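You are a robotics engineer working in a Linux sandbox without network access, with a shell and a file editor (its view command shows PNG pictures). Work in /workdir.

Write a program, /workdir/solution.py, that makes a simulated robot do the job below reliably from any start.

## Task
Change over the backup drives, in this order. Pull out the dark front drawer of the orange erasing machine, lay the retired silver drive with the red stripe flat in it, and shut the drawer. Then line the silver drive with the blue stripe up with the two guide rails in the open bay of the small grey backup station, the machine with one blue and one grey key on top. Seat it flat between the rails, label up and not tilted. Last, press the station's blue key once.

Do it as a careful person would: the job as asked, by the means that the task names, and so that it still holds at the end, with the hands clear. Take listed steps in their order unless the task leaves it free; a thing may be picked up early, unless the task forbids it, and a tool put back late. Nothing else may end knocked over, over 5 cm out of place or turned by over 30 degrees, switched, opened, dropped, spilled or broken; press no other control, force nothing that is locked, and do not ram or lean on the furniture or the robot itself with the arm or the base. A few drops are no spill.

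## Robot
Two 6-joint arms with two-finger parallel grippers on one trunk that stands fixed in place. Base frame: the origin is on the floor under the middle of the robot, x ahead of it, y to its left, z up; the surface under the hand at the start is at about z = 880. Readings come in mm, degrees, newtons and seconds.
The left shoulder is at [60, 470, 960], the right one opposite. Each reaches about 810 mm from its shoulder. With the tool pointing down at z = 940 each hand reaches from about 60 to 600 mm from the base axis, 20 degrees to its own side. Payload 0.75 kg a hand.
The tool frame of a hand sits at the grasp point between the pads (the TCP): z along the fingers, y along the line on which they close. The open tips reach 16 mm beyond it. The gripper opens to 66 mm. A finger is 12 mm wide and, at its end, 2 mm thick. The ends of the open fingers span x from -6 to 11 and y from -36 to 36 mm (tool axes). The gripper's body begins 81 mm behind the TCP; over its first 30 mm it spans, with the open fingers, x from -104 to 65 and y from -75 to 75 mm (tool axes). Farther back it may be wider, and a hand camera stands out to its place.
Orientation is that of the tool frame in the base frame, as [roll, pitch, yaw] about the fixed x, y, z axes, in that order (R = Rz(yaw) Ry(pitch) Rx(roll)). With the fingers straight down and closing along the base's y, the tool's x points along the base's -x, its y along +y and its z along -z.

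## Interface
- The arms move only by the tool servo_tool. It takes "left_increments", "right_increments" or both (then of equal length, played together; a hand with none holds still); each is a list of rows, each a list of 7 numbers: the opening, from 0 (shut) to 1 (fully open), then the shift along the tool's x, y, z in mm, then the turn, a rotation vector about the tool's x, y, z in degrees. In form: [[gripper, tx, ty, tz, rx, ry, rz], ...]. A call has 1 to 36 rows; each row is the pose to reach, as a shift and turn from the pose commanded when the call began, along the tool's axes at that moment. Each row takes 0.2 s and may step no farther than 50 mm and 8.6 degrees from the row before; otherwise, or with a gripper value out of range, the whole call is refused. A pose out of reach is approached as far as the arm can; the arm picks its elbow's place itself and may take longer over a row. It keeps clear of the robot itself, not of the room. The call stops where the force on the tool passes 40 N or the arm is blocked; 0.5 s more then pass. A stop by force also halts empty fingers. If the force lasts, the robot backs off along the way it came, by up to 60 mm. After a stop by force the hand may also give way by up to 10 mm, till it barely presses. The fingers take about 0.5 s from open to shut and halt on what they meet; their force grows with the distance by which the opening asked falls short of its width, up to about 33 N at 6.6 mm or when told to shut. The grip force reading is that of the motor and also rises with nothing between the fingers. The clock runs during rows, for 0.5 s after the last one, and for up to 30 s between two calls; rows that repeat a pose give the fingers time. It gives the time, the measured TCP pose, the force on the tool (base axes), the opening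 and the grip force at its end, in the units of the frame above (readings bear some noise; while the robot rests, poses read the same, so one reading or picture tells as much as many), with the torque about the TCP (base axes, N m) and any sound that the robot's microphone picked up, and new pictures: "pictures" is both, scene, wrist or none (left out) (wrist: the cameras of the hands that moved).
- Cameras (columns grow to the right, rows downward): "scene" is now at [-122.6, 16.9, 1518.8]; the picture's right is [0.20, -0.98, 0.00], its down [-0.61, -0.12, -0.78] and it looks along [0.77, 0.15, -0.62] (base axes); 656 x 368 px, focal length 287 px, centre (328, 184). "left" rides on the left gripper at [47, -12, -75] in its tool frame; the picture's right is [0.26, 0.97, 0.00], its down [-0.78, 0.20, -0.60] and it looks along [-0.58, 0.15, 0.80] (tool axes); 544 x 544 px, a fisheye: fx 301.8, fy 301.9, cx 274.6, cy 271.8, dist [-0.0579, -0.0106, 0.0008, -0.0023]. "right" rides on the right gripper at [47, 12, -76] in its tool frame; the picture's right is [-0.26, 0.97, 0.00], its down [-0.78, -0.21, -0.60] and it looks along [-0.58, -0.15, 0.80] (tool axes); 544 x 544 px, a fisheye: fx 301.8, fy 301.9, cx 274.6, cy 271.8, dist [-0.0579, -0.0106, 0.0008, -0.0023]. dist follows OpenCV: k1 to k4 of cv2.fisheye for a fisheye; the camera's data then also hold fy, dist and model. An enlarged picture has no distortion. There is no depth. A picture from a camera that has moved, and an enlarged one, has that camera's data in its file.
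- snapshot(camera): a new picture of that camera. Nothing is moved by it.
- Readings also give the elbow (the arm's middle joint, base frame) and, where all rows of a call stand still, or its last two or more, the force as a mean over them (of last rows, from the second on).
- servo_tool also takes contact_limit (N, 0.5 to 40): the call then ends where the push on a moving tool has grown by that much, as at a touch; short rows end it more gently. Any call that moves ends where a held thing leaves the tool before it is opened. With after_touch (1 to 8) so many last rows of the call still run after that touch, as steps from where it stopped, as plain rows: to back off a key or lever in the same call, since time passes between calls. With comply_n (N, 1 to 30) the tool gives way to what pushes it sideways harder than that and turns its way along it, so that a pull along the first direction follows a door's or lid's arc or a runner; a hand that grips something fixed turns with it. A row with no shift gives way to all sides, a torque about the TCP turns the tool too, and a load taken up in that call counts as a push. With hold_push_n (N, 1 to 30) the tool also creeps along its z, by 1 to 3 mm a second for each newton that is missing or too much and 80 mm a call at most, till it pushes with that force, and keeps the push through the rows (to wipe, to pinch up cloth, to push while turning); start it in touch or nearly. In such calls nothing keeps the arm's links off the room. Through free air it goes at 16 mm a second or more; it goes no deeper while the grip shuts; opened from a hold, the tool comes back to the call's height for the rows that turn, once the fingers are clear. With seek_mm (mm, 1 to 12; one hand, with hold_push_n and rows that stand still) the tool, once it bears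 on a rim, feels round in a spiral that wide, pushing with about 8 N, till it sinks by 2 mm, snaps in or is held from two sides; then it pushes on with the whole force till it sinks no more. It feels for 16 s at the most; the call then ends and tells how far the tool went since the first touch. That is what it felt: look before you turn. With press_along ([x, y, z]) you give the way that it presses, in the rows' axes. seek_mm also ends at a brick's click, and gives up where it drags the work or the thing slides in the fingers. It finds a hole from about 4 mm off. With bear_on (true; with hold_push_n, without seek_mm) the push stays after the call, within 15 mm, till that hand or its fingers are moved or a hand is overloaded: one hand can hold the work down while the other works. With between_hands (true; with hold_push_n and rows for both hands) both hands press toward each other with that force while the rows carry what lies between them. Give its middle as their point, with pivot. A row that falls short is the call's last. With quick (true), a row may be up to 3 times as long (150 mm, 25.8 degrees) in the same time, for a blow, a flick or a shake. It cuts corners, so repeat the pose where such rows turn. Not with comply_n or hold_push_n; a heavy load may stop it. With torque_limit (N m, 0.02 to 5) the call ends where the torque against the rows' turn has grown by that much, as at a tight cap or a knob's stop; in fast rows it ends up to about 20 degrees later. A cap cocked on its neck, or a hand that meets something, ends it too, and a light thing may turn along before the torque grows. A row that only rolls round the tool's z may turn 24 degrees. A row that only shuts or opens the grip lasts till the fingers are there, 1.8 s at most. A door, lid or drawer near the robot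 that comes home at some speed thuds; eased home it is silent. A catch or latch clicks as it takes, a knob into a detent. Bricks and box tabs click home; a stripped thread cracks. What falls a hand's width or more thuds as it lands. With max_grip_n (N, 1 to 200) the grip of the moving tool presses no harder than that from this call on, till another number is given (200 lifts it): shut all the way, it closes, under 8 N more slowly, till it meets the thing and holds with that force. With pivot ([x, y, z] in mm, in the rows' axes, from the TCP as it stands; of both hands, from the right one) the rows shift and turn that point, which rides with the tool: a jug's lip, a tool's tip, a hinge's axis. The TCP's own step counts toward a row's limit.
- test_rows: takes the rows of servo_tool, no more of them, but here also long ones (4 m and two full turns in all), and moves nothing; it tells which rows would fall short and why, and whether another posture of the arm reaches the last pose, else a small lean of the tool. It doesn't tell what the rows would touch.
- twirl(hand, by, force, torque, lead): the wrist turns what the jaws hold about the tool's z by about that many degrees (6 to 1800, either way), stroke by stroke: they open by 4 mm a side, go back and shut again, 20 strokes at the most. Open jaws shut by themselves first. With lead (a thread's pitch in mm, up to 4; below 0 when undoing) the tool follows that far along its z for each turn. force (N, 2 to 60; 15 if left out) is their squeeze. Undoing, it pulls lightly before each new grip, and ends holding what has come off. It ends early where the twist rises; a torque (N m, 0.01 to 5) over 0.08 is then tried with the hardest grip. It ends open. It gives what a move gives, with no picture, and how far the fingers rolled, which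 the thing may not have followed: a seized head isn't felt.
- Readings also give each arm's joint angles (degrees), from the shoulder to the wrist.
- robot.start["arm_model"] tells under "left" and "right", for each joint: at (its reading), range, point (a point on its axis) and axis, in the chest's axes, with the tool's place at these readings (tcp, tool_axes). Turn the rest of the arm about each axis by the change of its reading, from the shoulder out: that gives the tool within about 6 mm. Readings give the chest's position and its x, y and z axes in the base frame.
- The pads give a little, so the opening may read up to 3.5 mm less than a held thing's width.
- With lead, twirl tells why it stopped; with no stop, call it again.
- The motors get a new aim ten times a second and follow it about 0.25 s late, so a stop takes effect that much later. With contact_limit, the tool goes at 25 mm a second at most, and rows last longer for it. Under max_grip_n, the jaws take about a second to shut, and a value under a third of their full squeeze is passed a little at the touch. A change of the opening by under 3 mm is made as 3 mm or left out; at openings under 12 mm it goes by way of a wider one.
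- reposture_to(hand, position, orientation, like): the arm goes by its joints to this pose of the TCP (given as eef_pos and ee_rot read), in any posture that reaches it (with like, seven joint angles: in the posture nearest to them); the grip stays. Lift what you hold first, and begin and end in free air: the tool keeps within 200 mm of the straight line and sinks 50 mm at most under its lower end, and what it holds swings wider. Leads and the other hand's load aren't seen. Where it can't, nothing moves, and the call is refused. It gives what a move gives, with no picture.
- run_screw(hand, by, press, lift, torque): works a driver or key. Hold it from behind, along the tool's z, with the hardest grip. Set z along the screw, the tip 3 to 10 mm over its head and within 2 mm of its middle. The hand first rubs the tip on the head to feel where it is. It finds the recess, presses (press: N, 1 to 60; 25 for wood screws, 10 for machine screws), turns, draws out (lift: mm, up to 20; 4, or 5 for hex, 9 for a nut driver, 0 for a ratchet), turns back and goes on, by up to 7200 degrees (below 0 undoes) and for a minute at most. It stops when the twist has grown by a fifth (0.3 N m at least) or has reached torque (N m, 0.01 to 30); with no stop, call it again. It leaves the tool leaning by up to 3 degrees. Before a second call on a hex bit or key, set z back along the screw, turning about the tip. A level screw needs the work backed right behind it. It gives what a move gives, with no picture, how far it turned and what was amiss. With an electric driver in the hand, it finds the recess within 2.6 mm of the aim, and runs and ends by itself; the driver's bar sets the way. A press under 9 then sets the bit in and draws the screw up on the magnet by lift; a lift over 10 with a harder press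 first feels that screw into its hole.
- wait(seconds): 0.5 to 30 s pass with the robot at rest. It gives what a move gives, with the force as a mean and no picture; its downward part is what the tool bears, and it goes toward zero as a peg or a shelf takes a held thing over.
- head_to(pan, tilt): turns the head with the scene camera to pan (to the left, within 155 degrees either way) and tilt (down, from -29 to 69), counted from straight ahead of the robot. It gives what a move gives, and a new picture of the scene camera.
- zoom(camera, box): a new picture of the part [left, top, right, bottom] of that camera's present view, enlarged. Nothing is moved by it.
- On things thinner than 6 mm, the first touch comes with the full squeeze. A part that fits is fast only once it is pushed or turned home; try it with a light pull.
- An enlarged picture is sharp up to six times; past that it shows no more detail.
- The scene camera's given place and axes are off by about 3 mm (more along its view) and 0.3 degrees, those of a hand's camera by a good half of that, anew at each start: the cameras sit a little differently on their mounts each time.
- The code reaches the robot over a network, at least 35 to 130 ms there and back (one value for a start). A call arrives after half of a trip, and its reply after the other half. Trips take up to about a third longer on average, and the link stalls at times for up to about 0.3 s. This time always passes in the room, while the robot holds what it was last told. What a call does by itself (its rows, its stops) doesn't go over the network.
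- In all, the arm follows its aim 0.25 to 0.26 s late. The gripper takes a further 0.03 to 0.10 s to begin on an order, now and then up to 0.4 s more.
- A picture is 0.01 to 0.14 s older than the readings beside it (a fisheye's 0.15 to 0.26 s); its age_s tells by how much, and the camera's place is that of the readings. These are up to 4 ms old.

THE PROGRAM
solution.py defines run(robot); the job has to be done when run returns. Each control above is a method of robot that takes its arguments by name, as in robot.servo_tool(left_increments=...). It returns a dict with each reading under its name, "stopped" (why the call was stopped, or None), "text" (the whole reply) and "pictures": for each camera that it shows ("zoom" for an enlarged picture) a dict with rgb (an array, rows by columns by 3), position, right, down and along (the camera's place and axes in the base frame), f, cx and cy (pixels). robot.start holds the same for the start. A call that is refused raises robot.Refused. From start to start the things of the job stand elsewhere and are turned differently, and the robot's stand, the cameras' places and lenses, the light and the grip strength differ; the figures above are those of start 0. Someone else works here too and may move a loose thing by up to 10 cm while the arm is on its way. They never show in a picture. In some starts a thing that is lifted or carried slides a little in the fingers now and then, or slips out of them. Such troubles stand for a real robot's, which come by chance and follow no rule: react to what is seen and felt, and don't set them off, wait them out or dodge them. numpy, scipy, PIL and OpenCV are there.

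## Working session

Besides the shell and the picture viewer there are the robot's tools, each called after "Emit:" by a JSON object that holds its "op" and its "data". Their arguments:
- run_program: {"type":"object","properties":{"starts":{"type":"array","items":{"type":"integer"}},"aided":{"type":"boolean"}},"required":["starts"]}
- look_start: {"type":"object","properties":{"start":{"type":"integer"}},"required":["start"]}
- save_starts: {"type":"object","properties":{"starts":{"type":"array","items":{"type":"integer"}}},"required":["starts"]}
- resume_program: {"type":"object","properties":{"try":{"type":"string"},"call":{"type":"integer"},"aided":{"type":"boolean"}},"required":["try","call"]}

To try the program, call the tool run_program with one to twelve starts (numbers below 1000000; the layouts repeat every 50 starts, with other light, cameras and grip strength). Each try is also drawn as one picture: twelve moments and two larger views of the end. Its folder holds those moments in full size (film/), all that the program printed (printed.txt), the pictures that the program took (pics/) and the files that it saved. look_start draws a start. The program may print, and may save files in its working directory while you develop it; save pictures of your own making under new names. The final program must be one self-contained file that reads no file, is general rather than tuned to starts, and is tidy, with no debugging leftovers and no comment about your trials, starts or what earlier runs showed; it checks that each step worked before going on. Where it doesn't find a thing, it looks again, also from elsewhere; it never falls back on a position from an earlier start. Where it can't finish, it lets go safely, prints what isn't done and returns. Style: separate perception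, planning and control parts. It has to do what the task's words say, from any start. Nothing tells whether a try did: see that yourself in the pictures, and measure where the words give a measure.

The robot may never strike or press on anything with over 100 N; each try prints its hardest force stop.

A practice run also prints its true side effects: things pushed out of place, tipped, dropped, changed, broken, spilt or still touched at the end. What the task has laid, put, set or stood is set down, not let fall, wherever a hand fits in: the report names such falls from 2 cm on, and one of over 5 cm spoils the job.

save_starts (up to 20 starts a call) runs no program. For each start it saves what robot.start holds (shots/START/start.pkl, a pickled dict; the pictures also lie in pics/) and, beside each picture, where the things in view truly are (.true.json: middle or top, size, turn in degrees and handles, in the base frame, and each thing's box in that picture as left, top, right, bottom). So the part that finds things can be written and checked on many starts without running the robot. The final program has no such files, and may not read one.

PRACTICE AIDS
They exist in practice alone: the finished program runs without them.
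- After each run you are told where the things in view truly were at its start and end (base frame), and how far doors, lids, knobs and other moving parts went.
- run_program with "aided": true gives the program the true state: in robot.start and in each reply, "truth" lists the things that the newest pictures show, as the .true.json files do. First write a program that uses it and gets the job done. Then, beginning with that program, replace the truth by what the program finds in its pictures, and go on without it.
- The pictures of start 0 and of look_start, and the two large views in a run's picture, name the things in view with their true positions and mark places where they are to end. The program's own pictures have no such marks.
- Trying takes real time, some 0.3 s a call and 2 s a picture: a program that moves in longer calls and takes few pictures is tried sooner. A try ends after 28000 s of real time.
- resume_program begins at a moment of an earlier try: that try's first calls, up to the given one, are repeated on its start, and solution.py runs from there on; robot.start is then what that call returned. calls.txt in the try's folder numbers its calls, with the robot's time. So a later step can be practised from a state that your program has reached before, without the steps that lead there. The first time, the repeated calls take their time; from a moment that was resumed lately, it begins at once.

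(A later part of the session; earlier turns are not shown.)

```bash
cd /workdir && wc -l src/*.py && cat src/a_geometry.py src/b_perception.py
```

```text
  111 src/a_geometry.py
  420 src/b_perception.py
  281 src/c_planning.py
  457 src/d_control.py
   67 src/z_dev.py
 1336 total
"""Change over the backup drives.

A drive is wider than the gripper opens, so it is first turned and slid on the desk until one
end overhangs the front edge, and then taken by its faces. The file has four parts: geometry,
perception (pictures to poses), planning (poses to hand paths) and control (arms and the job).
Lengths are in mm and angles in degrees; poses are 4 x 4 matrices in the base frame.
"""
from collections import namedtuple
from itertools import combinations, product

import cv2
import numpy as np
from scipy.ndimage import map_coordinates
from scipy.spatial.transform import Rotation
from scipy.stats import siegelslopes

# ======================================================================================
# Geometry
# ======================================================================================

DESK_Z = 880.0

# Drive frame: middle of the label face, x from the striped end to the connector end.
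DRIVE_LENGTH, DRIVE_WIDTH, DRIVE_HEIGHT = 100.0, 70.0, 9.5
DRIVE_Z = DESK_Z + DRIVE_HEIGHT

# Station frame: middle of the bay's floor, x into the bay.
DECK_Z = DESK_Z + 40.0
DECK_FRONT = -87.0
BLUE_KEY = (88.0, 28.0, 50.0)
BUSY_LAMP = (54.0, -52.5, 25.0)

# Eraser frame: middle of the foot of the front face, x into the machine.
KNOB = (-36.0, 0.0, 56.0)
PANEL_FRONT = -15.0
DRAWER_TRAVEL = 145.0
TRAY_FLOOR = 39.0

# Desk frame: on the top's front edge, x across the desk. The inlay begins behind a wooden rim.
RIM_WIDTH = 18.0

FINGERTIP = 16.0
FULL_GAP = 66.0
SHOULDERS = {"left": np.array([60.0, 470.0, 960.0]), "right": np.array([60.0, -470.0, 960.0])}


def turn(rotation_vector):
    return Rotation.from_rotvec(rotation_vector, degrees=True).as_matrix()


def turn_vector(rotation):
    return Rotation.from_matrix(rotation).as_rotvec(degrees=True)


def frame(position=(0, 0, 0), rotation=np.eye(3)):
    pose = np.eye(4)
    pose[:3, :3], pose[:3, 3] = rotation, position
    return pose


def level(x, y, z, yaw=0.0):
    return frame((x, y, z), turn((0, 0, yaw)))


def inverse(pose):
    return frame(-pose[:3, :3].T @ pose[:3, 3], pose[:3, :3].T)


def place(pose, points):
    return np.asarray(points, float) @ pose[:3, :3].T + pose[:3, 3]


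def shifted(pose, shift):
    return frame(pose[:3, 3] + shift, pose[:3, :3])


def difference(pose, other):
    """The shift and turn, in base axes, that lead from other to pose."""
    return np.r_[pose[:3, 3] - other[:3, 3], turn_vector(pose[:3, :3] @ other[:3, :3].T)]


def displaced(pose, change):
    return frame(pose[:3, 3] + change[:3], turn(change[3:]) @ pose[:3, :3])


def yaw_of(pose):
    return np.degrees(np.arctan2(pose[1, 0], pose[0, 0]))


def tilt_of(pose):
    return np.degrees(np.arccos(np.clip(pose[2, 2], -1, 1)))


def wrap(angle, period=360.0):
    return (angle + period / 2) % period - period / 2


def aim(yaw, dip, roll=0.0):
    """Tool rotation: fingers head along yaw, dip below level; at roll 0 they close sideways."""
    fingers_down = np.diag([-1.0, 1.0, -1.0])
    return turn((0, 0, yaw)) @ turn((0, dip - 90, 0)) @ fingers_down @ turn((0, 0, roll))


def motions(steps):
    """Poses from rows of (shift, rotation vector)."""
    steps = np.atleast_2d(steps)
    poses = np.tile(np.eye(4), (len(steps), 1, 1))
    poses[:, :3, :3], poses[:, :3, 3] = turn(steps[:, 3:]), steps[:, :3]
    return poses


# ======================================================================================
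# Perception
# ======================================================================================

LIGHT, WARMTH = 0, 1
CHANNELS = np.array([[0.3, 0.59, 0.11], [0.6, 0.0, -0.6]], np.float32)
FIXED = 1e-3

# A part of a thing: a box (or flat patch) that is higher (+1) or lower (-1) than its
# surroundings in one colour channel.
Part = namedtuple("Part", "x y z channel sign")
Edges = namedtuple("Edges", "points directions channels")
Match = namedtuple("Match", "pose quality seen")
Drive = namedtuple("Drive", "colour parts pose clutter")
Site = namedtuple("Site", "desk eraser station travel", defaults=[0.0])  # travel: of the drawer

DRIVE_FACE = Part((-49.75, 49.75), (-34.75, 34.75), (0, 0), LIGHT, 1)
STRIPE = ((-44.2, -32.0), (-29.4, 29.4), (0, 0))
DRIVES = {"red": (DRIVE_FACE, Part(*STRIPE, WARMTH, 1)), "blue": (DRIVE_FACE, Part(*STRIPE, WARMTH, -1))}
UNDERSIDE = (Part((-50, 50), (-35, 35), (-DRIVE_HEIGHT, 0), LIGHT, -1),)
CONSOLE = (
    Part((54.2, 54.2), (-35.4, 35.4), (15.1, 35.7), LIGHT, 1),  # display
    Part((77.5, 99.4), (10.6, 45.5), (45.4, 49.6), WARMTH, -1),  # blue key
    Part((77.5, 99.4), (-45.5, -10.6), (45.4, 49.6), LIGHT, 1),  # grey key
)
STATION = CONSOLE + (
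    Part((-70.2, 30), (37, 44.8), (0, 5.1), LIGHT, -1),  # rails
    Part((-70.2, 30), (-44.8, -37), (0, 5.1), LIGHT, -1),
    Part((53, 54), (-18.3, 18.3), (1.5, 4.4), WARMTH, 1),  # connector
)
ERASER = (
    Part((0, 0), (-124, 124), (6.1, 166.4), WARMTH, 1),  # front face
    Part((-1.3, -1.3), (14.1, 84.7), (123.8, 146), LIGHT, 1),  # display and its frame
    Part((-1, -1), (11.5, 87.5), (121.1, 148.6), WARMTH, -1),
    Part((-4.7, 0), (-89.4, -50.5), (123.4, 146.2), WARMTH, -1),  # erase key
    Part((-1, 0), (69.8, 119.2), (49.4, 66.1), WARMTH, -1),  # power switch
)
PANEL = (Part((PANEL_FRONT, PANEL_FRONT), (-62.3, 62.3), (32.1, 80.3), WARMTH, -1),)


class View:
    """A picture with its camera. For a hand camera, also give the hand's pose and finger gap."""

    def __init__(self, picture, hand=None, gap=0.0):
        self.rgb = np.asarray(picture["rgb"], np.float32)
        self.eye = np.asarray(picture["position"], float)
        self.axes = np.array([picture[key] for key in ("right", "down", "along")], float)
        self.focal = np.array([picture["f"], picture.get("fy", picture["f"])])
        self.centre = np.array([picture["cx"], picture["cy"]]) - 0.5
        self.size = np.array(self.rgb.shape[1::-1])
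        self.fisheye = picture["dist"] if picture.get("model") == "fisheye" else None
        self.usable = np.pad(np.ones(self.size[::-1] - 4, np.uint8), 2)
        self._slopes = {}
        if hand is not None:
            self._mask_rim_and_fingers(hand, gap)

    def _mask_rim_and_fingers(self, hand, gap):
        rows, columns = np.indices(self.usable.shape)
        self.usable[np.hypot(columns - self.centre[0], rows - self.centre[1]) > 0.95 * self.focal[0]] = 0
        back = np.linspace(0, 100, 20)
        for side, flank in product((-1, 1), (-6, 3, 11)):
            inner = [(flank, side * (gap / 2 - 3), FINGERTIP + 3 - b) for b in back]
            outer = [(flank, side * (gap / 2 + 4 + 0.8 * b), FINGERTIP + 3 - b) for b in back[::-1]]
            cv2.fillPoly(self.usable, [self.project(place(hand, inner + outer)).astype(np.int32)], 0)

    def project(self, points):
        rays = (np.asarray(points, float) - self.eye) @ self.axes.T
        if self.fisheye is None:
            scale = 1 / np.maximum(rays[..., 2], 1e-6)
        else:
            radius = np.hypot(rays[..., 0], rays[..., 1]) + 1e-9
            angle = np.minimum(np.arctan2(radius, rays[..., 2]), 1.4)
            scale = angle * np.polyval([*self.fisheye[::-1], 1], angle ** 2) / radius
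        return self.centre + self.focal * rays[..., :2] * scale[..., None]

    def cells(self, pixels):
        """Row and column indices of the nearest pixels."""
        nearest = np.clip(np.rint(pixels), 0, self.size - 1).astype(int)
        return nearest[..., 1], nearest[..., 0]

    def colours(self, points):
        """RGB at the given places; zero outside the picture."""
        pixels = np.moveaxis(self.project(points)[..., ::-1], -1, 0)
        return np.stack([map_coordinates(self.rgb[..., c], pixels, order=1) for c in range(3)], -1)

    def slopes(self, blur):
        """Gradients as [channel, row, column, direction], scaled to read as a step's height."""
        if blur not in self._slopes:
            smooth = cv2.GaussianBlur(self.rgb @ CHANNELS.T, (0, 0), blur)
            gradient = np.stack(np.gradient(smooth, axis=(1, 0)), -1) * 2.5 * np.hypot(blur, 1)
            self._slopes[blur] = np.moveaxis(gradient, 2, 0) * self.usable[..., None]
        return self._slopes[blur]


def silhouette(parts, eye, spacing):
    """Points on the parts' outlines as seen from eye, directed with the high side on one hand."""
    points, directions, channels = [], [], []
    for part in parts:
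        bounds = np.array(part[:3], float)
        for (a, b), ends in product(combinations(range(3), 2), product((0, 1), repeat=2)):
            facing = [(eye[k] > bounds[k, end]) == bool(end) for k, end in zip((a, b), ends)]
            c = 3 - a - b
            count = min(int(np.ceil(np.ptp(bounds[c]) / spacing)), int(100 / spacing))
            if facing[0] == facing[1] or count == 0:
                continue
            line = np.empty((count, 3))
            line[:, a], line[:, b] = bounds[a, ends[0]], bounds[b, ends[1]]
            line[:, c] = bounds[c, 0] + np.ptp(bounds[c]) * (np.arange(count) + 0.5) / count
            inward = np.cross(np.eye(3)[c], line[0] - eye) @ (bounds.mean(1) - line[0])
            points.append(line)
            directions.append(np.tile(np.eye(3)[c] * np.sign(inward) * part.sign, (count, 1)))
            channels += [part.channel] * count
    return Edges(np.vstack(points), np.vstack(directions), np.array(channels))


def project_edges(view, edges, poses):
    """Pixels and uphill normals of the edge points, for one pose or a stack of poses."""
    rotations = np.swapaxes(poses[..., :3, :3], -1, -2)
    points = edges.points @ rotations + poses[..., None, :3, 3]
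    pixels = view.project(points)
    along = view.project(points + edges.directions @ rotations) - pixels
    along /= np.linalg.norm(along, axis=-1, keepdims=True) + 1e-9
    return pixels, along[..., ::-1] * (1, -1)


def rank(view, parts, poses, blur):
    """How well the picture's gradients agree with the parts at each of many poses."""
    edges = silhouette(parts, place(inverse(poses[0]), view.eye), 10.0)
    scores = []
    for batch in np.array_split(poses, len(poses) // 1000 + 1):
        pixels, normals = project_edges(view, edges, batch)
        slope = view.slopes(blur)[(edges.channels, *view.cells(pixels))]
        across = (slope * normals).sum(-1)
        scores.append(np.mean(across * np.abs(across) / ((slope ** 2).sum(-1) + 15.0 ** 2), -1))
    return np.concatenate(scores)


def trace_edges(view, edges, pose, reach):
    """For each edge point: is it in view, was an edge found along its normal, and how far off."""
    pixels, normals = project_edges(view, edges, pose)
    steps = np.arange(-reach, reach + 0.1, 0.5)
    probes = pixels[:, None] + steps[:, None] * normals[:, None]
    index = [np.broadcast_to(edges.channels[:, None], probes.shape[:2]), probes[..., 1], probes[..., 0]]
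    slope = np.stack([map_coordinates(view.slopes(0.8)[..., k], index, order=1) for k in (0, 1)], -1)
    across = (slope * normals[:, None]).sum(-1)
    across[across < 0.8 * np.linalg.norm(slope, axis=-1)] *= 0.2
    peak = np.clip(across.argmax(1), 1, len(steps) - 2)
    before, top, after = (across[np.arange(len(peak)), peak + k] for k in (-1, 0, 1))
    fine = np.clip(0.5 * (before - after) / np.minimum(before - 2 * top + after, -1e-6), -1, 1)
    visible = view.usable[view.cells(pixels)] > 0
    return visible, visible & (top > 7), steps[peak] + 0.5 * fine


def polish(view, parts, poses, state, stiffness):
    """Robust least squares on the traced edges, from one state of the pose function poses."""
    for reach in (8, 6, 4, 3, 2, 2):
        pose = poses(state)[0]
        edges = silhouette(parts, place(inverse(pose), view.eye), 2.5)
        visible, found, offsets = trace_edges(view, edges, pose, reach)
        pixels, normals = project_edges(view, edges, pose)
        nudged, _ = project_edges(view, edges, poses(state + 0.01 * np.eye(6)))
        jacobian = ((nudged - pixels) * normals).sum(-1).T / 0.01
        change = np.zeros(6)
        for scale in reach * np.array([1, 0.7, 0.5, 0.5]):
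            misses = offsets - jacobian @ change
            weighted = jacobian.T * (found * 0.5 / (1 + (misses / scale) ** 2) ** 2)
            change = np.linalg.solve(weighted @ jacobian + stiffness, weighted @ offsets - stiffness @ state)
        state = state + change
    hits = np.sum(found & (np.abs(offsets - jacobian @ change) < 1.0))
    return Match(poses(state)[0], hits / max(visible.sum(), 1), hits / len(visible))


def match(view, parts, guess, spread, axes=None):
    """Fit the parts' outlines to the picture: a narrowing random search, then least squares.

    spread is the guess's uncertainty in the frame axes (by default the guess itself): three
    shifts and three turns, as standard deviations or as a covariance matrix. The result's
    quality is the share of the outline in view that was found; seen is the share of all of it.
    """
    axes = guess if axes is None else axes
    covariance = np.diag(np.square(spread)) if np.ndim(spread) == 1 else spread
    stiffness, root = np.linalg.inv(covariance), np.linalg.cholesky(covariance)

    def poses(states):
        return axes @ motions(states) @ inverse(axes) @ guess

    random = np.random.default_rng(0)
    states, starts = np.zeros((1, 6)), []
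    for scatter, count, blur in ((1.3, 8000, 4), (0.35, 3000, 4), (0.15, 2000, 2.5)):
        parents = states[random.integers(len(states), size=count)]
        states = np.vstack([states, parents + scatter * random.normal(size=(count, 6)) @ root.T])
        scores = rank(view, parts, poses(states), blur) - 0.003 * (states @ stiffness * states).sum(1)
        states = states[np.argsort(-scores)[:40]]
        starts.extend(states[:3])
    return max((polish(view, parts, poses, state, stiffness) for state in starts), key=lambda fit: fit.seen)


def raster(origin, xs, ys, height):
    """Points of a level grid in the frame origin, as [x index, y index, coordinate]."""
    points = place(origin, [(x, y, 0) for x in xs for y in ys])
    points[:, 2] = height
    return points.reshape(len(xs), len(ys), 3)


def find_desk(view):
    """The desk frame, from the border between the wooden rim and the blue inlay."""
    xs, ys = np.arange(100.0, 480.0), np.arange(-240.0, 301.0, 10.0)
    warmth = view.colours(raster(np.eye(4), xs, ys, DESK_Z)) @ CHANNELS[WARMTH]
    warmth = cv2.GaussianBlur(warmth, (1, 0), 0, sigmaY=1.5)
    border = []
    for column in warmth.T:
        rim = 8 + np.argmax([column[k - 4] - column[k + 4:k + 40].max() for k in range(8, len(xs) - 40)])
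        border.append(xs[rim - 8] + 0.5 + np.diff(column[rim - 8:rim + 14]).argmin())
    slope, offset = siegelslopes(border, ys)
    agree = np.abs(border - slope * ys - offset) < 3
    if agree.mean() < 0.6:
        return None
    slope, offset = np.polyfit(ys[agree], np.array(border)[agree], 1)
    return level(offset - RIM_WIDTH, 0, DESK_Z, -np.degrees(np.arctan(slope)))


def spot_machine(view, parts, desk, height):
    """Rough pose of a machine that stands on the desk and faces its front."""
    spots = raster(desk, np.arange(150, 500, 6), np.arange(-480, 500, 6), height).reshape(-1, 3)
    poses = np.array([level(*spot, yaw_of(desk)) for spot in spots])
    poses = poses[np.argsort(-rank(view, parts, poses, 2.5))[:300]]
    poses = np.vstack([poses @ level(0, 0, 0, yaw) for yaw in range(-15, 16, 5)])
    return poses[rank(view, parts, poses, 1.5).argmax()]


def desk_tones(view, desk, height):
    """A grid over the desk, and the tones there: 0 is the desk's own, 1 is white."""
    cells = raster(desk, np.arange(-30, 460, 4), np.arange(-480, 600, 4), height)
    whiteness = view.colours(cells).min(-1)
    dark, white = np.percentile(whiteness[whiteness > 0], (50, 99))
    return cells, (whiteness > 0) * (whiteness - dark) / (white - dark)


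def spot_drive(view, parts, desk, lean):
    """Rough pose of a drive on the desk or a little above it, its far end lowered by lean."""
    cells, tones = desk_tones(view, desk, DRIVE_Z + 15)
    alike = tones < -0.1 if parts is UNDERSIDE else tones > (0.25 if lean else 0.4)
    middles = cells[cv2.blur(alike.astype(np.float32), (8, 8)) > 0.6]
    if len(middles) == 0:
        return None
    poses = np.repeat([frame(middle) for middle in middles[::len(middles) // 1500 + 1]], 36, axis=0)
    poses[:, :3, :3] = turn((0, lean, 0)) @ turn([(0, 0, 10 * (k % 36)) for k in range(len(poses))])
    poses = poses[np.argsort(-rank(view, parts, poses, 2.5))[:1500]]
    return next((pose for pose in poses if has_its_colours(view, parts, pose)), None)


def has_its_colours(view, parts, pose):
    """Whether a drive's stripe has its colour against the silver, or its underside is black."""
    if parts is UNDERSIDE:
        rim = np.array([(x, y, 0) for x, y in product((-50, 0, 50), (-35, 0, 35)) if x or y])
        inner, outer = (view.colours(place(pose, scale * rim)) @ CHANNELS[LIGHT] for scale in (0.6, 1.5))
        return inner.max() < 0.75 * np.median(outer)
    stripe, silver = view.colours(place(pose, [[(x, y, 0) for y in range(-20, 21, 10)] for x in (-38, 22)]))
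    is_silver = np.median(silver.min(-1)) > 1.1 * np.median(stripe.min(-1))
    return is_silver and parts[1].sign * np.median((stripe - silver) @ CHANNELS[WARMTH]) > 20


def along_sight(view, pose, height):
    """The pose laid level and moved along the camera's line of sight to the given height."""
    sight = pose[:3, 3] - view.eye
    return level(*(view.eye + sight * (height - view.eye[2]) / sight[2]), yaw_of(pose))


def fit_level(view, parts, guess, shift=5.0, yaw=3.0):
    """Fit a thing that is known to be level at the height of guess."""
    return match(view, parts, guess, (shift, shift, FIXED, FIXED, FIXED, yaw))


def fit_free(view, parts, guess, shift=4.0, tilt=5.0):
    """Fit a thing whose distance from the camera and tilt are not known."""
    sight = guess[:3, 3] - view.eye
    yaw, dip = np.degrees([np.arctan2(sight[1], sight[0]), np.arctan2(-sight[2], np.hypot(*sight[:2]))])
    return match(view, parts, guess, (shift, shift, 25, tilt, tilt, tilt), frame(guess[:3, 3], aim(yaw, dip)))


def find_clutter(view, desk, drive):
    """Places on the desk where a pale thing other than this drive lies."""
    cells, tones = desk_tones(view, desk, DRIVE_Z)
    points = cells[cv2.morphologyEx((tones > 0.35).astype(np.uint8), cv2.MORPH_OPEN, np.ones((2, 2))) > 0]
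    own = np.all(np.abs(place(inverse(drive), points)[:, :2]) < (58, 43), axis=1)
    return points[~own & (place(inverse(desk), points)[:, 0] > RIM_WIDTH)]


def drawer_gap(view, eraser):
    """How far the drawer's front stands out from shut, or None if it is nowhere near shut."""
    fit = match(view, PANEL, eraser @ frame((-4, 0, 0)), (5, FIXED, FIXED, FIXED, FIXED, FIXED))
    gap = -(inverse(eraser) @ fit.pose)[0, 3]
    return gap if fit.quality > 0.2 and gap > -4 else None


def knob_travel(view, eraser):
    """How far out the drawer is, from where its shiny knob stands out from its surroundings."""
    travels = np.arange(0.0, DRAWER_TRAVEL + 5)
    angles = np.radians(np.arange(35, 326, 10))  # leaves out the stem
    arc = np.c_[0 * angles, np.sin(angles), np.cos(angles)]
    knobs = np.array(KNOB) + (4 - travels[:, None, None]) * (1, 0, 0)
    disc, ring = (view.colours(place(eraser, knobs + np.vstack([r * arc for r in radii]))).min(-1)
                  for radii in ((3, 6, 9), (19, 22, 25)))
    return travels[np.argmax(disc.mean(1) / np.percentile(ring, 96, axis=1))]


def display_pattern(view, station):
    """What the station's display shows, as a unit vector for comparing."""
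    points = [(54.2, y, z) for y in range(-32, 33) for z in range(17, 35)]
    light = view.colours(place(station, points)) @ CHANNELS[LIGHT]
    return (light - light.mean()) / np.linalg.norm(light - light.mean())


def lamp_is_lit(view, station):
    points = [np.add(BUSY_LAMP, (0, y, z)) for y, z in product(range(-5, 6), repeat=2)]
    return np.sum(view.colours(place(station, points)).max(-1) > 225) > 15


class Eyes:
    """Looks through the scene camera and tells where the things of the job are."""

    HEAD_POSES = ((5, 50), (20, 46), (-12, 54))

    def __init__(self, link):
        self.link = link
        self.wide = None
        self.site = None
        self.setback = 0.0  # error of the camera's given place along its view
        self.looks = 0

    def turn_head(self):
        """Look from the next head pose."""
        pan, tilt = self.HEAD_POSES[self.looks % len(self.HEAD_POSES)]
        self.looks += 1
        self.wide = View(self.link.call("head_to", pan=pan, tilt=tilt)["pictures"]["scene"])

    def close_up(self, origin, xs, ys, zs=(0,)):
        """An enlarged picture of a box given in the frame origin."""
        pixels = self.wide.project(place(origin, list(product(xs, ys, zs))))
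        half = self.wide.size / 2 * np.clip(np.max(np.ptp(pixels, axis=0) / self.wide.size), 1 / 6, 1)
        middle = np.clip((pixels.min(0) + pixels.max(0)) / 2, half, self.wide.size - half)
        box = np.round([middle - half, middle + half], 1).ravel().tolist()
        view = View(self.link.call("zoom", camera="scene", box=box)["pictures"]["zoom"])
        view.eye = view.eye + self.setback * self.wide.axes[2]
        return view

    def overview(self, desk):
        return self.close_up(desk, (0, 470), (-300, 420), (0, 60))

    def view_of_station(self, station):
        return self.close_up(station, (-125, 100), (-70, 70), (0, 50))

    def view_of_eraser(self, eraser):
        return self.close_up(eraser, (-190, 0), (-130, 130), (0, 150))

    def survey(self):
        """Find the desk's edge and both machines; returns whether all were found."""
        self.turn_head()
        desk = find_desk(self.wide)
        if desk is None:
            return False
        overview = self.overview(desk)
        station = spot_machine(overview, STATION, desk, DECK_Z)
        eraser = spot_machine(overview, ERASER, desk, DESK_Z)
        views = self.view_of_station(station), self.view_of_eraser(eraser)
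        things = list(zip(views, (STATION, ERASER), (station, eraser)))
        fits = [fit_free(*thing) for thing in things]
        if min(fit.quality for fit in fits) < 0.55:
            return False
        rise = np.mean([pose[2, 3] - fit.pose[2, 3] for fit, pose in zip(fits, (station, eraser))])
        correction = rise / self.wide.axes[2, 2]
        self.setback += correction
        for view in (overview, *views):
            view.eye = view.eye + correction * self.wide.axes[2]
        station, eraser = (fit_level(*thing).pose for thing in things)
        desk = find_desk(overview)
        if desk is None:
            return False
        self.site = Site(desk, eraser, station, knob_travel(views[1], eraser))
        return True

    def drawer(self):
        """How far the drawer is pulled out; the site keeps it."""
        view = self.view_of_eraser(self.site.eraser)
        travel = knob_travel(view, self.site.eraser)
        gap = drawer_gap(view, self.site.eraser) if travel < 20 else None
        self.site = self.site._replace(travel=travel if gap is None else gap)
        return self.site.travel

    def fit_drive(self, parts, guess):
        """The pose of a drive near guess, exactly level if it lies flat; None if there is none."""
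        view = self.close_up(guess, (-70, 70), (-70, 70))
        fit = fit_free(view, parts, guess)
        for _ in range(3):
            if fit.quality < 0.7:
                fit = max(fit, fit_free(view, parts, fit.pose, 7, 14), key=lambda other: other.quality)
        if fit.quality < 0.5 or not has_its_colours(view, parts, fit.pose):
            return None
        height = min((DRIVE_Z, DECK_Z + DRIVE_HEIGHT), key=lambda z: abs(z - fit.pose[2, 3]))
        flat = fit_level(view, parts, along_sight(view, fit.pose, height), 2, 1)
        nearly_flat = tilt_of(fit.pose) < 2 and abs(fit.pose[2, 3] - height) < 7
        return flat.pose if nearly_flat or flat.quality > 0.8 * fit.quality else fit.pose

    def drive(self, colour, parts):
        """A drive that shows the given parts, wherever it lies or leans; None if not found."""
        overview = self.overview(self.site.desk)
        for lean in (0, 27, -27):
            guess = spot_drive(overview, parts, self.site.desk, lean)
            pose = None if guess is None else self.fit_drive(parts, guess)
            if pose is not None:
                return Drive(colour, parts, pose, find_clutter(overview, self.site.desk, pose))
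        return None

    def held_drive(self, parts, guess, hand):
        """The pose of a drive between the fingers, or None if it can't be made out."""
        view = self.close_up(guess, (-60, 60), (-60, 60))
        fit = match(view, parts, guess, (6, 3, 6, 1.5, 6, 1.5), hand)
        return fit.pose if fit.quality > 0.35 else None
```

```bash
cd /workdir && cat src/c_planning.py src/z_dev.py x_drop.py mk.sh ed.py t_spot.py
```

```text
# ======================================================================================
# Planning
# ======================================================================================

# A touch presses a fingertip on a drive and moves it through path; opening is 0 or 1.
Touch = namedtuple("Touch", "side opening path")

EDGE_INSET = 23.5  # of a drive's middle when it is ready to be taken
ARM_LAG = 3.5  # by which a drag ends short of its command
GRASP_DIP = 15.0
GRIP_DEPTH = 24.0
ROLLS = {"left": 90.0, "right": -90.0}  # fingers close vertically, camera on the outer side
HAND_HULL = np.array(list(product(np.linspace(-104, 65, 7), np.linspace(-75, 75, 6), (-81, -130))))


def park_pose(side):
    return frame((260, 0.9 * SHOULDERS[side][1], 1125), aim(0, 90))


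def tip_at(point, rotation, tip=(4.0, 0.0, FINGERTIP)):
    """The hand pose that has the given rotation and puts its point tip at point."""
    return frame(point - rotation @ tip, rotation)


def bearing(side, point):
    x, y, _ = point - SHOULDERS[side]
    return np.degrees(np.arctan2(y, x))


def stretch(side, hand):
    """Distance from shoulder to wrist; the arm is straight at about 605."""
    return np.linalg.norm(place(hand, (0, 0, -200)) - SHOULDERS[side])


def is_feasible(site, side, path):
    """Whether the arm reaches a touch's poses, with the gripper's body off eraser and drawer."""
    hull = np.vstack([place(inverse(site.eraser) @ hand, HAND_HULL) for hand in path])
    boxes = ((-18, -137, 0), (270, 137, 182)), ((-25 - site.travel, -72, 0), (0, 72, 88))
    hits = any(np.all((hull > low) & (hull < high), axis=1).any() for low, high in boxes)
    in_reach = all(190 < stretch(side, hand) < 575 for hand in path)
    return in_reach and stretch(side, path[0] @ frame((0, 0, -70))) < 590 and not hits


def unwound(side, start, end):
    """The way to end; a wide turn goes by an untwisted wrist, so that it can't run into a stop."""
    middle = (start[:3, 3] + end[:3, 3]) / 2
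    wide = np.linalg.norm(difference(end, start)[3:]) > 130
    return [frame(middle, aim(bearing(side, middle), 90)), end] if wide else [end]


def sides_by_distance(point):
    return sorted(SHOULDERS, key=lambda side: np.linalg.norm(SHOULDERS[side] - point))


def look_pose(rotation, thing, ahead=85.0):
    """A pose from which the hand camera sees a drive past the fingers."""
    return tip_at(thing[:3, 3], rotation, (22.0, 0.0, ahead))


def plan_drag(site, points):
    """Draw a drive through points with the shut fingers pressed on it."""
    middle = np.mean(points, axis=0)
    for dip, side, share in product((75, 60, 48), sides_by_distance(middle), (1.0, 0.4)):
        path = [tip_at(point, aim(share * bearing(side, middle), dip)) for point in points]
        if is_feasible(site, side, path):
            return Touch(side, 0.0, path)
    return None


def plan_swing(site, drive, angle):
    """Turn a drive on the spot: one open finger pins a corner, the other pushes the long side."""
    sense, slack = np.sign(angle), 8.0
    for side in sides_by_distance(drive[:3, 3]):
        options = []
        for end, flip in product((-1, 1), repeat=2):
            pin = np.array([39.0 * end, 24.0 * end * sense, 0.0])
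            pusher = np.array([-23.0 * end, 50.0 * end * sense, -5.5])
            across = flip * (pusher - pin) / np.linalg.norm(pusher - pin)
            down = across * across[2] - (0, 0, 1)
            down /= np.linalg.norm(down)
            start = tip_at((pin + pusher) / 2, np.c_[np.cross(across, down), across, down], (1.5, 0, FINGERTIP))
            closed_up = level(*pin, sense * slack) @ frame(-pin) @ start
            path = [drive @ start] + [drive @ level(0, 0, 0, a) @ closed_up for a in np.linspace(0, angle, 9)]
            twist = abs(wrap(yaw_of(path[5]) - 180 - bearing(side, drive[:3, 3])))
            if twist <= 90 and is_feasible(site, side, path):
                options.append((twist, path))
        if options:
            return Touch(side, 1.0, min(options, key=lambda option: option[0])[1])
    return None


def obstacles(site, clutter):
    """Clutter and the machines' fronts, as points on the desk."""
    fronts = [place(site.eraser, [(-40 if abs(y) < 63 else -8, y, 0) for y in range(-125, 126, 3)]),
              place(site.station, [(DECK_FRONT, y, 0) for y in range(-65, 66, 3)])]
    return np.vstack([clutter, *fronts])


def sweep_cost(drive, goal, points):
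    """Length of a straight slide, plus a penalty for whatever the drive would run into."""
    way = place(inverse(drive), goal)[:2]
    local = place(inverse(drive), points)[:, None, :2] - np.linspace(0, 1, 12)[:, None] * way
    return np.linalg.norm(way) + 5 * np.all(np.abs(local) < (54, 39), axis=-1).any(1).sum()


def crowding(spot, points, radius):
    return np.sum(np.linalg.norm((points - spot)[:, :2], axis=1) < radius)


def drag_drive(site, drive, goal):
    """Press a little behind the drive's middle, so that it can't tip over the desk's edge."""
    start, way = drive[:3, 3] + 15 * site.desk[:3, 0], goal - drive[:3, 3]
    return plan_drag(site, [start, start + way * (1 + ARM_LAG / max(np.linalg.norm(way), ARM_LAG))])


def plan_turning(site, drive, skew, points):
    """Swing the drive where it lies if there is room, or else drag it to where there is."""
    angle = -skew / np.ceil(abs(skew) / 100)
    inset, across, _ = place(inverse(site.desk), drive[:3, 3])
    swing = plan_swing(site, drive, angle) if inset > 56 else None
    cost_here = np.inf if swing is None else 20 * crowding(drive[:3, 3], points, 65)
    spots = raster(site.desk, np.arange(68, 160, 10), across + np.arange(-160, 161, 10), DRIVE_Z).reshape(-1, 3)
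    costs = [30 + sweep_cost(drive, spot, points) + 20 * crowding(spot, points, 73) for spot in spots]
    for k in np.argsort(costs):
        if costs[k] >= cost_here:
            break
        moved = frame(spots[k], drive[:3, :3])
        margins = [shifted(moved, (x, y, 0)) for x, y in ((0, 0), (8, 8), (8, -8))]
        if all(plan_swing(site, pose, angle) for pose in margins):
            return drag_drive(site, drive, spots[k])
    return swing


def edge_lanes(site, colour):
    """Ranges along the desk's edge from which a drive can be taken and carried to its place."""
    if colour == "blue":
        middle = place(inverse(site.desk), site.station[:3, 3])[1]
        return [(middle - 70, min(middle + 70, 290))]
    middle = place(inverse(site.desk), site.eraser[:3, 3])[1]
    return [(middle + 96, max(middle + 126, 30)), (max(middle - 175, -290), middle - 96)]


def skew_of(site, drive, colour):
    """The turn away from square; the blue drive has to point its connector at the station."""
    return wrap(yaw_of(drive) - yaw_of(site.desk), 360 if colour == "blue" else 180)


def is_ready(site, drive, colour):
    inset, across, _ = place(inverse(site.desk), drive[:3, 3])
    in_lane = any(low < across < high for low, high in edge_lanes(site, colour))
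    return in_lane and abs(inset - EDGE_INSET) < 5 and abs(skew_of(site, drive, colour)) < 13


def plan_staging(site, drive, colour, clutter):
    """The next touch that brings a drive nearer to lying square and overhanging the edge."""
    points, skew = obstacles(site, clutter), skew_of(site, drive, colour)
    if abs(skew) > 11:
        return plan_turning(site, drive, skew, points)
    lanes = np.concatenate([np.arange(low + 10, high - 9, 5) for low, high in edge_lanes(site, colour)])
    spots = raster(site.desk, [EDGE_INSET], lanes, DRIVE_Z)[0]
    return drag_drive(site, drive, min(spots, key=lambda spot: sweep_cost(drive, spot, points)))


def lies_on_desk(drive):
    return abs(drive[2, 3] - DRIVE_Z) < 1 and tilt_of(drive) < 1


def plan_levelling(site, drive):
    """Draw a leaning drive down its slope, off whatever it rests on, but never off the desk."""
    slope = np.r_[drive[:2, 2], 0] if tilt_of(drive) > 3 else -site.desk[:3, 0]
    start = drive[:3, 3]
    goal = start + 45 * slope / np.linalg.norm(slope)
    if is_over_tray(site, drive):
        goal = np.clip(place(inverse(site.eraser), goal), (-110, -25, 0), (-35, 25, 200))
        return plan_drag(site, [start, place(site.eraser, goal)])
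    if place(inverse(site.desk), goal)[0] < 40:
        return drag_drive(site, drive, start + 30 * site.desk[:3, 0])
    return plan_drag(site, [start, goal])


def plan_grasp(site, side, drive):
    """The look pose, the way in under the overhanging end, and the expected pose in the hand."""
    heading = yaw_of(site.desk) + wrap(yaw_of(drive) - yaw_of(site.desk), 180)
    square = level(*drive[:2, 3], DRIVE_Z, heading)
    inset = place(inverse(site.desk), drive[:3, 3])[0]
    rotation = aim(0, GRASP_DIP, ROLLS[side])
    inward = -np.sign(ROLLS[side])
    look = square @ frame((-inset - 55, 12 * inward, 80), aim(10 * inward, GRASP_DIP, ROLLS[side]))
    way_in = [square @ frame((-inset - back, 0, height - DRIVE_HEIGHT), rotation)
              for back, height in ((58, 45), (55, 26), (32, 24), (14, 24))]
    held = frame(rotation=turn((0, GRASP_DIP, 0))) @ frame((FINGERTIP - GRIP_DEPTH + 50, 0, DRIVE_HEIGHT / 2))
    return look, way_in, inverse(frame(rotation=rotation)) @ held


def plan_lift(site, hand, in_hand):
    """Lift a drive a little and bring it squared over the desk, clear of the open drawer."""
    drive = hand @ in_hand
    x, y, _ = place(inverse(site.eraser), drive[:3, 3])
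    spot = place(site.eraser, (x + 65, np.sign(y) * max(abs(y), 114), DRIVE_HEIGHT + 24))
    squared = frame(spot, turn((0, 0, yaw_of(site.desk) - yaw_of(drive))) @ drive[:3, :3]) @ inverse(in_hand)
    return shifted(hand, (0, 0, 30)), shifted(squared, -45 * site.eraser[:3, 0] + (0, 0, 6)), squared


def nose_at(origin, x, y, z, pitch):
    """Pose of a carried drive, pitched nose down, with its nose's lower edge at x, y, z."""
    return origin @ frame((x, y, z), turn((0, pitch, 0))) @ frame((-DRIVE_LENGTH / 2, 0, DRIVE_HEIGHT))


def plan_tray_release(site, side, hand, nose):
    """Hand poses and openings that let the drive's rear end slide down the lower finger."""
    lower = -np.sign(ROLLS[side])
    start = place(inverse(site.eraser) @ hand, (1.5, lower * DRIVE_HEIGHT / 2, FINGERTIP))
    dip = np.degrees(np.arcsin(-hand[2, 2]))
    end = np.array([nose - 87, start[1], TRAY_FLOOR + 9])
    poses, openings = [], np.linspace(0.22, 1, 12)
    for share, opening in zip(np.linspace(0.05, 1, 12), openings):
        rotation = aim(0, dip + share * (62 - dip), ROLLS[side])
        tip = (1.5, lower * opening * FULL_GAP / 2, FINGERTIP)
        poses.append(site.eraser @ tip_at(start + share * (end - start), rotation, tip))
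    return poses, openings


def knob_hand(site, out, rise=0.0):
    """The right hand round the knob, with the drawer pulled out by out."""
    return site.eraser @ frame(np.add(KNOB, (3 - out, 0, 3 + rise)), aim(0, 22))


def panel_hand(site, out, rise=0.0):
    """The open right hand's fingertips on the drawer's front, with the drawer pulled out by out."""
    return site.eraser @ frame((PANEL_FRONT - FINGERTIP - out, 0, KNOB[2] + 6 + rise), aim(0, 35))


def is_over_tray(site, drive):
    x, y, z = place(inverse(site.eraser), drive[:3, 3])
    return -10 - site.travel < x < 20 and abs(y) < 56 and z > TRAY_FLOOR


def lies_in_tray(site, drive):
    flat = tilt_of(drive) < 1 and abs(drive[2, 3] - DESK_Z - TRAY_FLOOR - DRIVE_HEIGHT) < 3
    return flat and is_over_tray(site, drive)


def bay_offsets(site, drive):
    """Rows for the drive's two ends, the one nearer the robot first: x and y in the bay."""
    ends = place(inverse(site.station) @ drive, [(-50, 0, 0), (50, 0, 0)])[:, :2]
    return ends[np.argsort(ends[:, 0])]


def is_on_deck(site, drive):
    x, y, z = place(inverse(site.station), drive[:3, 3])
    return DECK_FRONT < x < 30 and abs(y) < 55 and 0 < z < 28


def is_seated(site, drive):
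    ends = bay_offsets(site, drive)
    flat = tilt_of(drive) < 1 and abs(drive[2, 3] - DECK_Z - DRIVE_HEIGHT) < 1
    return flat and np.all(np.abs(ends[:, 1]) < 3.5) and ends[1, 0] > 49.5


def plan_seating(site, drive):
    """The next touch for a drive on the deck: an end off its rail first, then all the way in."""
    local = inverse(site.station) @ drive
    ends = bay_offsets(site, drive)
    if tilt_of(drive) < 2 and np.all(np.abs(ends[:, 1]) < 5):
        start = place(local, (0, 0, 0)) + (np.clip(-40 - local[0, 3], 0, 25), 0, 0)
        goal = (start[0] + 62 - ends[1, 0], 0, start[2])
    else:
        reach = 30 if np.argmax(np.abs(ends[:, 1])) else -30
        x = np.clip(local[0, 3] + reach, DECK_FRONT + 15, 20)
        start = place(local, ((x - local[0, 3]) / local[0, 0], 0, 0))
        goal = (start[0], -3 * np.sign(start[1]), start[2])
    return plan_drag(site, place(site.station, [start, goal]))


def plan_key(site):
    """The look pose and the pose with the left fingertips on the blue key."""
    key = place(site.station, BLUE_KEY)
    heading = bearing("left", key)
    return tip_at(key + (-75, 15, 55), aim(heading, 46)), tip_at(key, aim(heading, 32), (6.0, 0.0, FINGERTIP))




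# ---------------- development wrapper ----------------
import json as _json, pickle as _pickle, traceback as _tb, time as _time
np.set_printoptions(precision=1, suppress=True, linewidth=200)
_LOG = []; _N = [0]; _TR = {}; _OUT = open('dev.txt', 'w')
def _p(*a): print(f'[{_N[0]:3d}]', *a, file=_OUT, flush=True)
_KNOWN = ('clock', 'left_', 'right_', 'chest', 'head', 'left joints', 'right joints', 'stops so far', 'stopped in')
_call = Link.call
def _logged(self, name, **k):
    r = _call(self, name, **k); _N[0] += 1
    for t in r.get('truth', []): _TR[t['name']] = t
    for c, p in r['pictures'].items():
        cv2.imwrite(f'c{_N[0]:03d}_{c}.png', p['rgb'][..., ::-1])
        _json.dump({a: (b.tolist() if hasattr(b, 'tolist') else b) for a, b in p.items() if a != 'rgb'}, open(f'c{_N[0]:03d}_{c}.json', 'w'))
    _LOG.append((_N[0], name, k, {a: b for a, b in r.items() if a != 'pictures'}))
    if name in ('servo_tool', 'wait'):
        for l in r['text'].split('\n'):
            if not l.startswith(_KNOWN): _p('   |', l[:200])
    return r
Link.call = _logged
def _fmt(M): return f'{M[:3, 3]} yaw {yaw_of(M):.1f} tilt {tilt_of(M):.1f}'
def _true(c):
    t = _TR.get('retired drive' if c == 'red' else 'weekly backup drive')
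    return '' if not t else f"true {t['centre']} {wrap(t['yaw'] - 90):.0f} {t['tilt']}"
def _wrap(cls, name, after=None, before=None):
    f = getattr(cls, name)
    def g(self, *a, **k):
        if before: before(self, *a, **k)
        try: r = f(self, *a, **k)
        except Setback as e:
            if not getattr(e, 'told', 0): _p('SETBACK', e); e.told = 1
            raise
        if after: after(self, r, *a, **k)
        return r
    setattr(cls, name, g)
_FIT = [None]; _match = match
def match(*a, **k):
    _FIT[0] = _match(*a, **k); return _FIT[0]
_q = lambda: 'q %.2f %.2f' % _FIT[0][1:]
_wrap(Eyes, 'survey', lambda s, r: _p('survey', r, 'setback %.1f' % s.setback, *([_fmt(m) for m in s.site[:3]] if r else [])))
_wrap(Eyes, 'drive', lambda s, r, c: _p('drive', c, r and _fmt(r[0]), _q(), _true(c), r and ('inset %.1f' % place(inverse(s.site.desk), r[0][:3, 3])[0] if r[0][2, 3] < 900 else _fmt(inverse(s.site.station if c == 'blue' else s.site.eraser) @ r[0]))))
_wrap(Eyes, 'held_drive', lambda s, r, c, g, h: _p('held', c, _q(), 'change', r is not None and difference(r, g), 'nose', r is not None and place(inverse(s.site.station if c == 'blue' else s.site.eraser) @ r, (50, 0, -9.5)), r is not None and Rotation.from_matrix(r[:3, :3]).as_euler('xyz', True), _true(c)))
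_wrap(Arm, 'sight', lambda s, r, *a: _p('sight', s.side, r, _q(), 'err', s.error(), 'left', s.leftover))
_wrap(Arm, 'hover', lambda s, r, c, *a: _p('hover', 'miss', difference(s.pose(), c), 'lead', difference(s.command, s.read_pose())[:3], 'F', s.reading('wrist_force')))
def _played(s, r, *a, **k): _LOG.append((_N[0], 'state', s.side, dict(cmd=s.command.copy(), pose=s.pose(), read=s.read_pose())))
_wrap(Arm, 'play', _played)
_wrap(Arm, 'settle', lambda s, r, p, *a: VERBOSE and _p('   settle', p[:3, 3], 'miss', difference(s.pose(), p), 'lead', difference(s.command, s.read_pose())[:3], 'F', s.reading('wrist_force')))
_wrap(Job, 'touch', None, lambda s, t, c, d: _p('touch', t and (t.side, 'swing' if t.opening else 'drag', t.path[0][:3, 3], t.path[-1][:3, 3] - t.path[0][:3, 3], round(wrap(yaw_of(t.path[-1]) - yaw_of(t.path[0]))))))
_wrap(Job, 'pick_up', lambda s, r, arm, *a: _p('picked', arm.gap()))
for _f in ('pull_drawer', 'lay_in_tray', 'push_drawer', 'lay_in_bay', 'press_key'):
    _wrap(Job, _f, None, lambda s, *a, _f=_f: _p('==', _f))
for _f in ('knob_travel', 'drawer_gap'):
    def _g(*a, _f=_f, _o=globals()[_f]):
        r = _o(*a); _p(_f, r, _q(), _TR.get('degausser tray', {}).get('now')); return r
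    globals()[_f] = _g
VERBOSE = 1
_wrap(Arm, 'push_home', lambda s, r, stop, d: _p('home', difference(s.pose(), stop), 'F', s.reading('wrist_force')))
_wrap(Arm, 'press', lambda s, r, c: _p('press', r, difference(s.pose(), c), 'F', s.reading('wrist_force')))
_lit = lamp_is_lit
def lamp_is_lit(v, st):
    r = _lit(v, st); _p('lamp', r, 'display %.2f' % (display_pattern(v, st) @ _JOB[0].idle_display)); return r
_JOB = []
def run(robot):
    try: _JOB.append(Job(robot)); _JOB[0].run()
    except Exception: _p(_tb.format_exc()); print('CRASH')
    finally: _pickle.dump(_LOG, open('log.pkl', 'wb'))

VERBOSE = 0
_SETS = {-50: ([(-105, 100, 88, 16)], [(-90, 0, 26, 15), (-45, 0, 22, 15)]),
         -100: ([(-45, 32, 78, 35)], [(-65, 0, 24, 15), (-28, 0, 22, 15)]),
         -150: ([(-85, 20, 84, 24)], [(-78, 0, 25, 15), (-55, 0, 23, 15)])}
def _inject(name, k):
    real = getattr(Job, name)
    def lay(self, arm, in_hand):
        todo = _SETS[int(round(self.site.eraser[1, 3] / 50) * 50)][k]
        if not todo: return real(self, arm, in_hand)
        spot = todo.pop(0); origin = self.site.station if k else self.site.eraser
        first = (-125, 0, 26, 15) if k else (-115, 114, 88, 15)
        arm.settle(nose_at(origin, *first) @ inverse(in_hand), 10.0, 3)
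        arm.settle(nose_at(origin, *spot) @ inverse(in_hand), 4.0, 3)
        _p('DROP', spot)
        try: arm.play([arm.command @ frame((0, 0, -45))], opening=0.35, pace=23.0, rest=2)
        except Setback: pass
    setattr(Job, name, lay)
_inject('lay_in_tray', 0); _inject('lay_in_bay', 1)
cd /workdir; cat src/a_*.py src/b_*.py src/c_*.py src/d_*.py > solution.py
[ "$1" = final ] || cat src/z_dev.py >> solution.py
[ -n "$2" ] && cat "$2" >> solution.py
python -m py_compile solution.py && wc -l solution.py
P, C, B, G, Z = 'src/c_planning.py', 'src/d_control.py', 'src/b_perception.py', 'src/a_geometry.py', 'src/z_dev.py'
def sub(path, old, new):
    s = open(path).read()
    assert s.count(old) == 1, (path, old, s.count(old))
    open(path, 'w').write(s.replace(old, new))
def block(path, start, end, new):
    s = open(path).read()
    assert s.count(start) == 1, (start, s.count(start))
    a = s.index(start); b = s.index(end, a + 1)
    open(path, 'w').write(s[:a] + new + s[b:])
from replay import *
class L:
    def __init__(s,run): s.run=run
class E(Eyes):
    def overview(s,d): return s.v
    def close_up(s,*a): return s.v
for run,n,true in (('018_start114',81,'flat down'),('019_start117',83,'336 153 890 174'),('019_start55',84,'358 -132 946 27'),('019_start114',79,'in tray'),('019_start114',182,'blue leaning'),('017_start2',12,''),('017_start64',12,''),('017_start69',311,''),('017_start54',76,''),('017_start61',12,''),('017_start67',12,'')):
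    for k,t,site,view in lines('runs/'+run):
        if k>=n-1 and site: break
    e=E(None); e.site=site; e.v=view(n)
    print(run,true)
    for name,parts in (*DRIVES.items(),('under',UNDERSIDE)):
        for lean in (0,27,-27):
            g=spot_drive(e.v,parts,site.desk,lean)
            if g is None: print('    ',name,lean,'no guess'); continue
            p=e.fit_drive(parts,g); f=fit_free(e.v,parts,g)
            print('    ',name,lean,'guess',g[:3,3],'q %.2f'%f.quality,None if p is None else (p[:3,3],round(yaw_of(p)),round(tilt_of(p))))
            if p is not None: break
```

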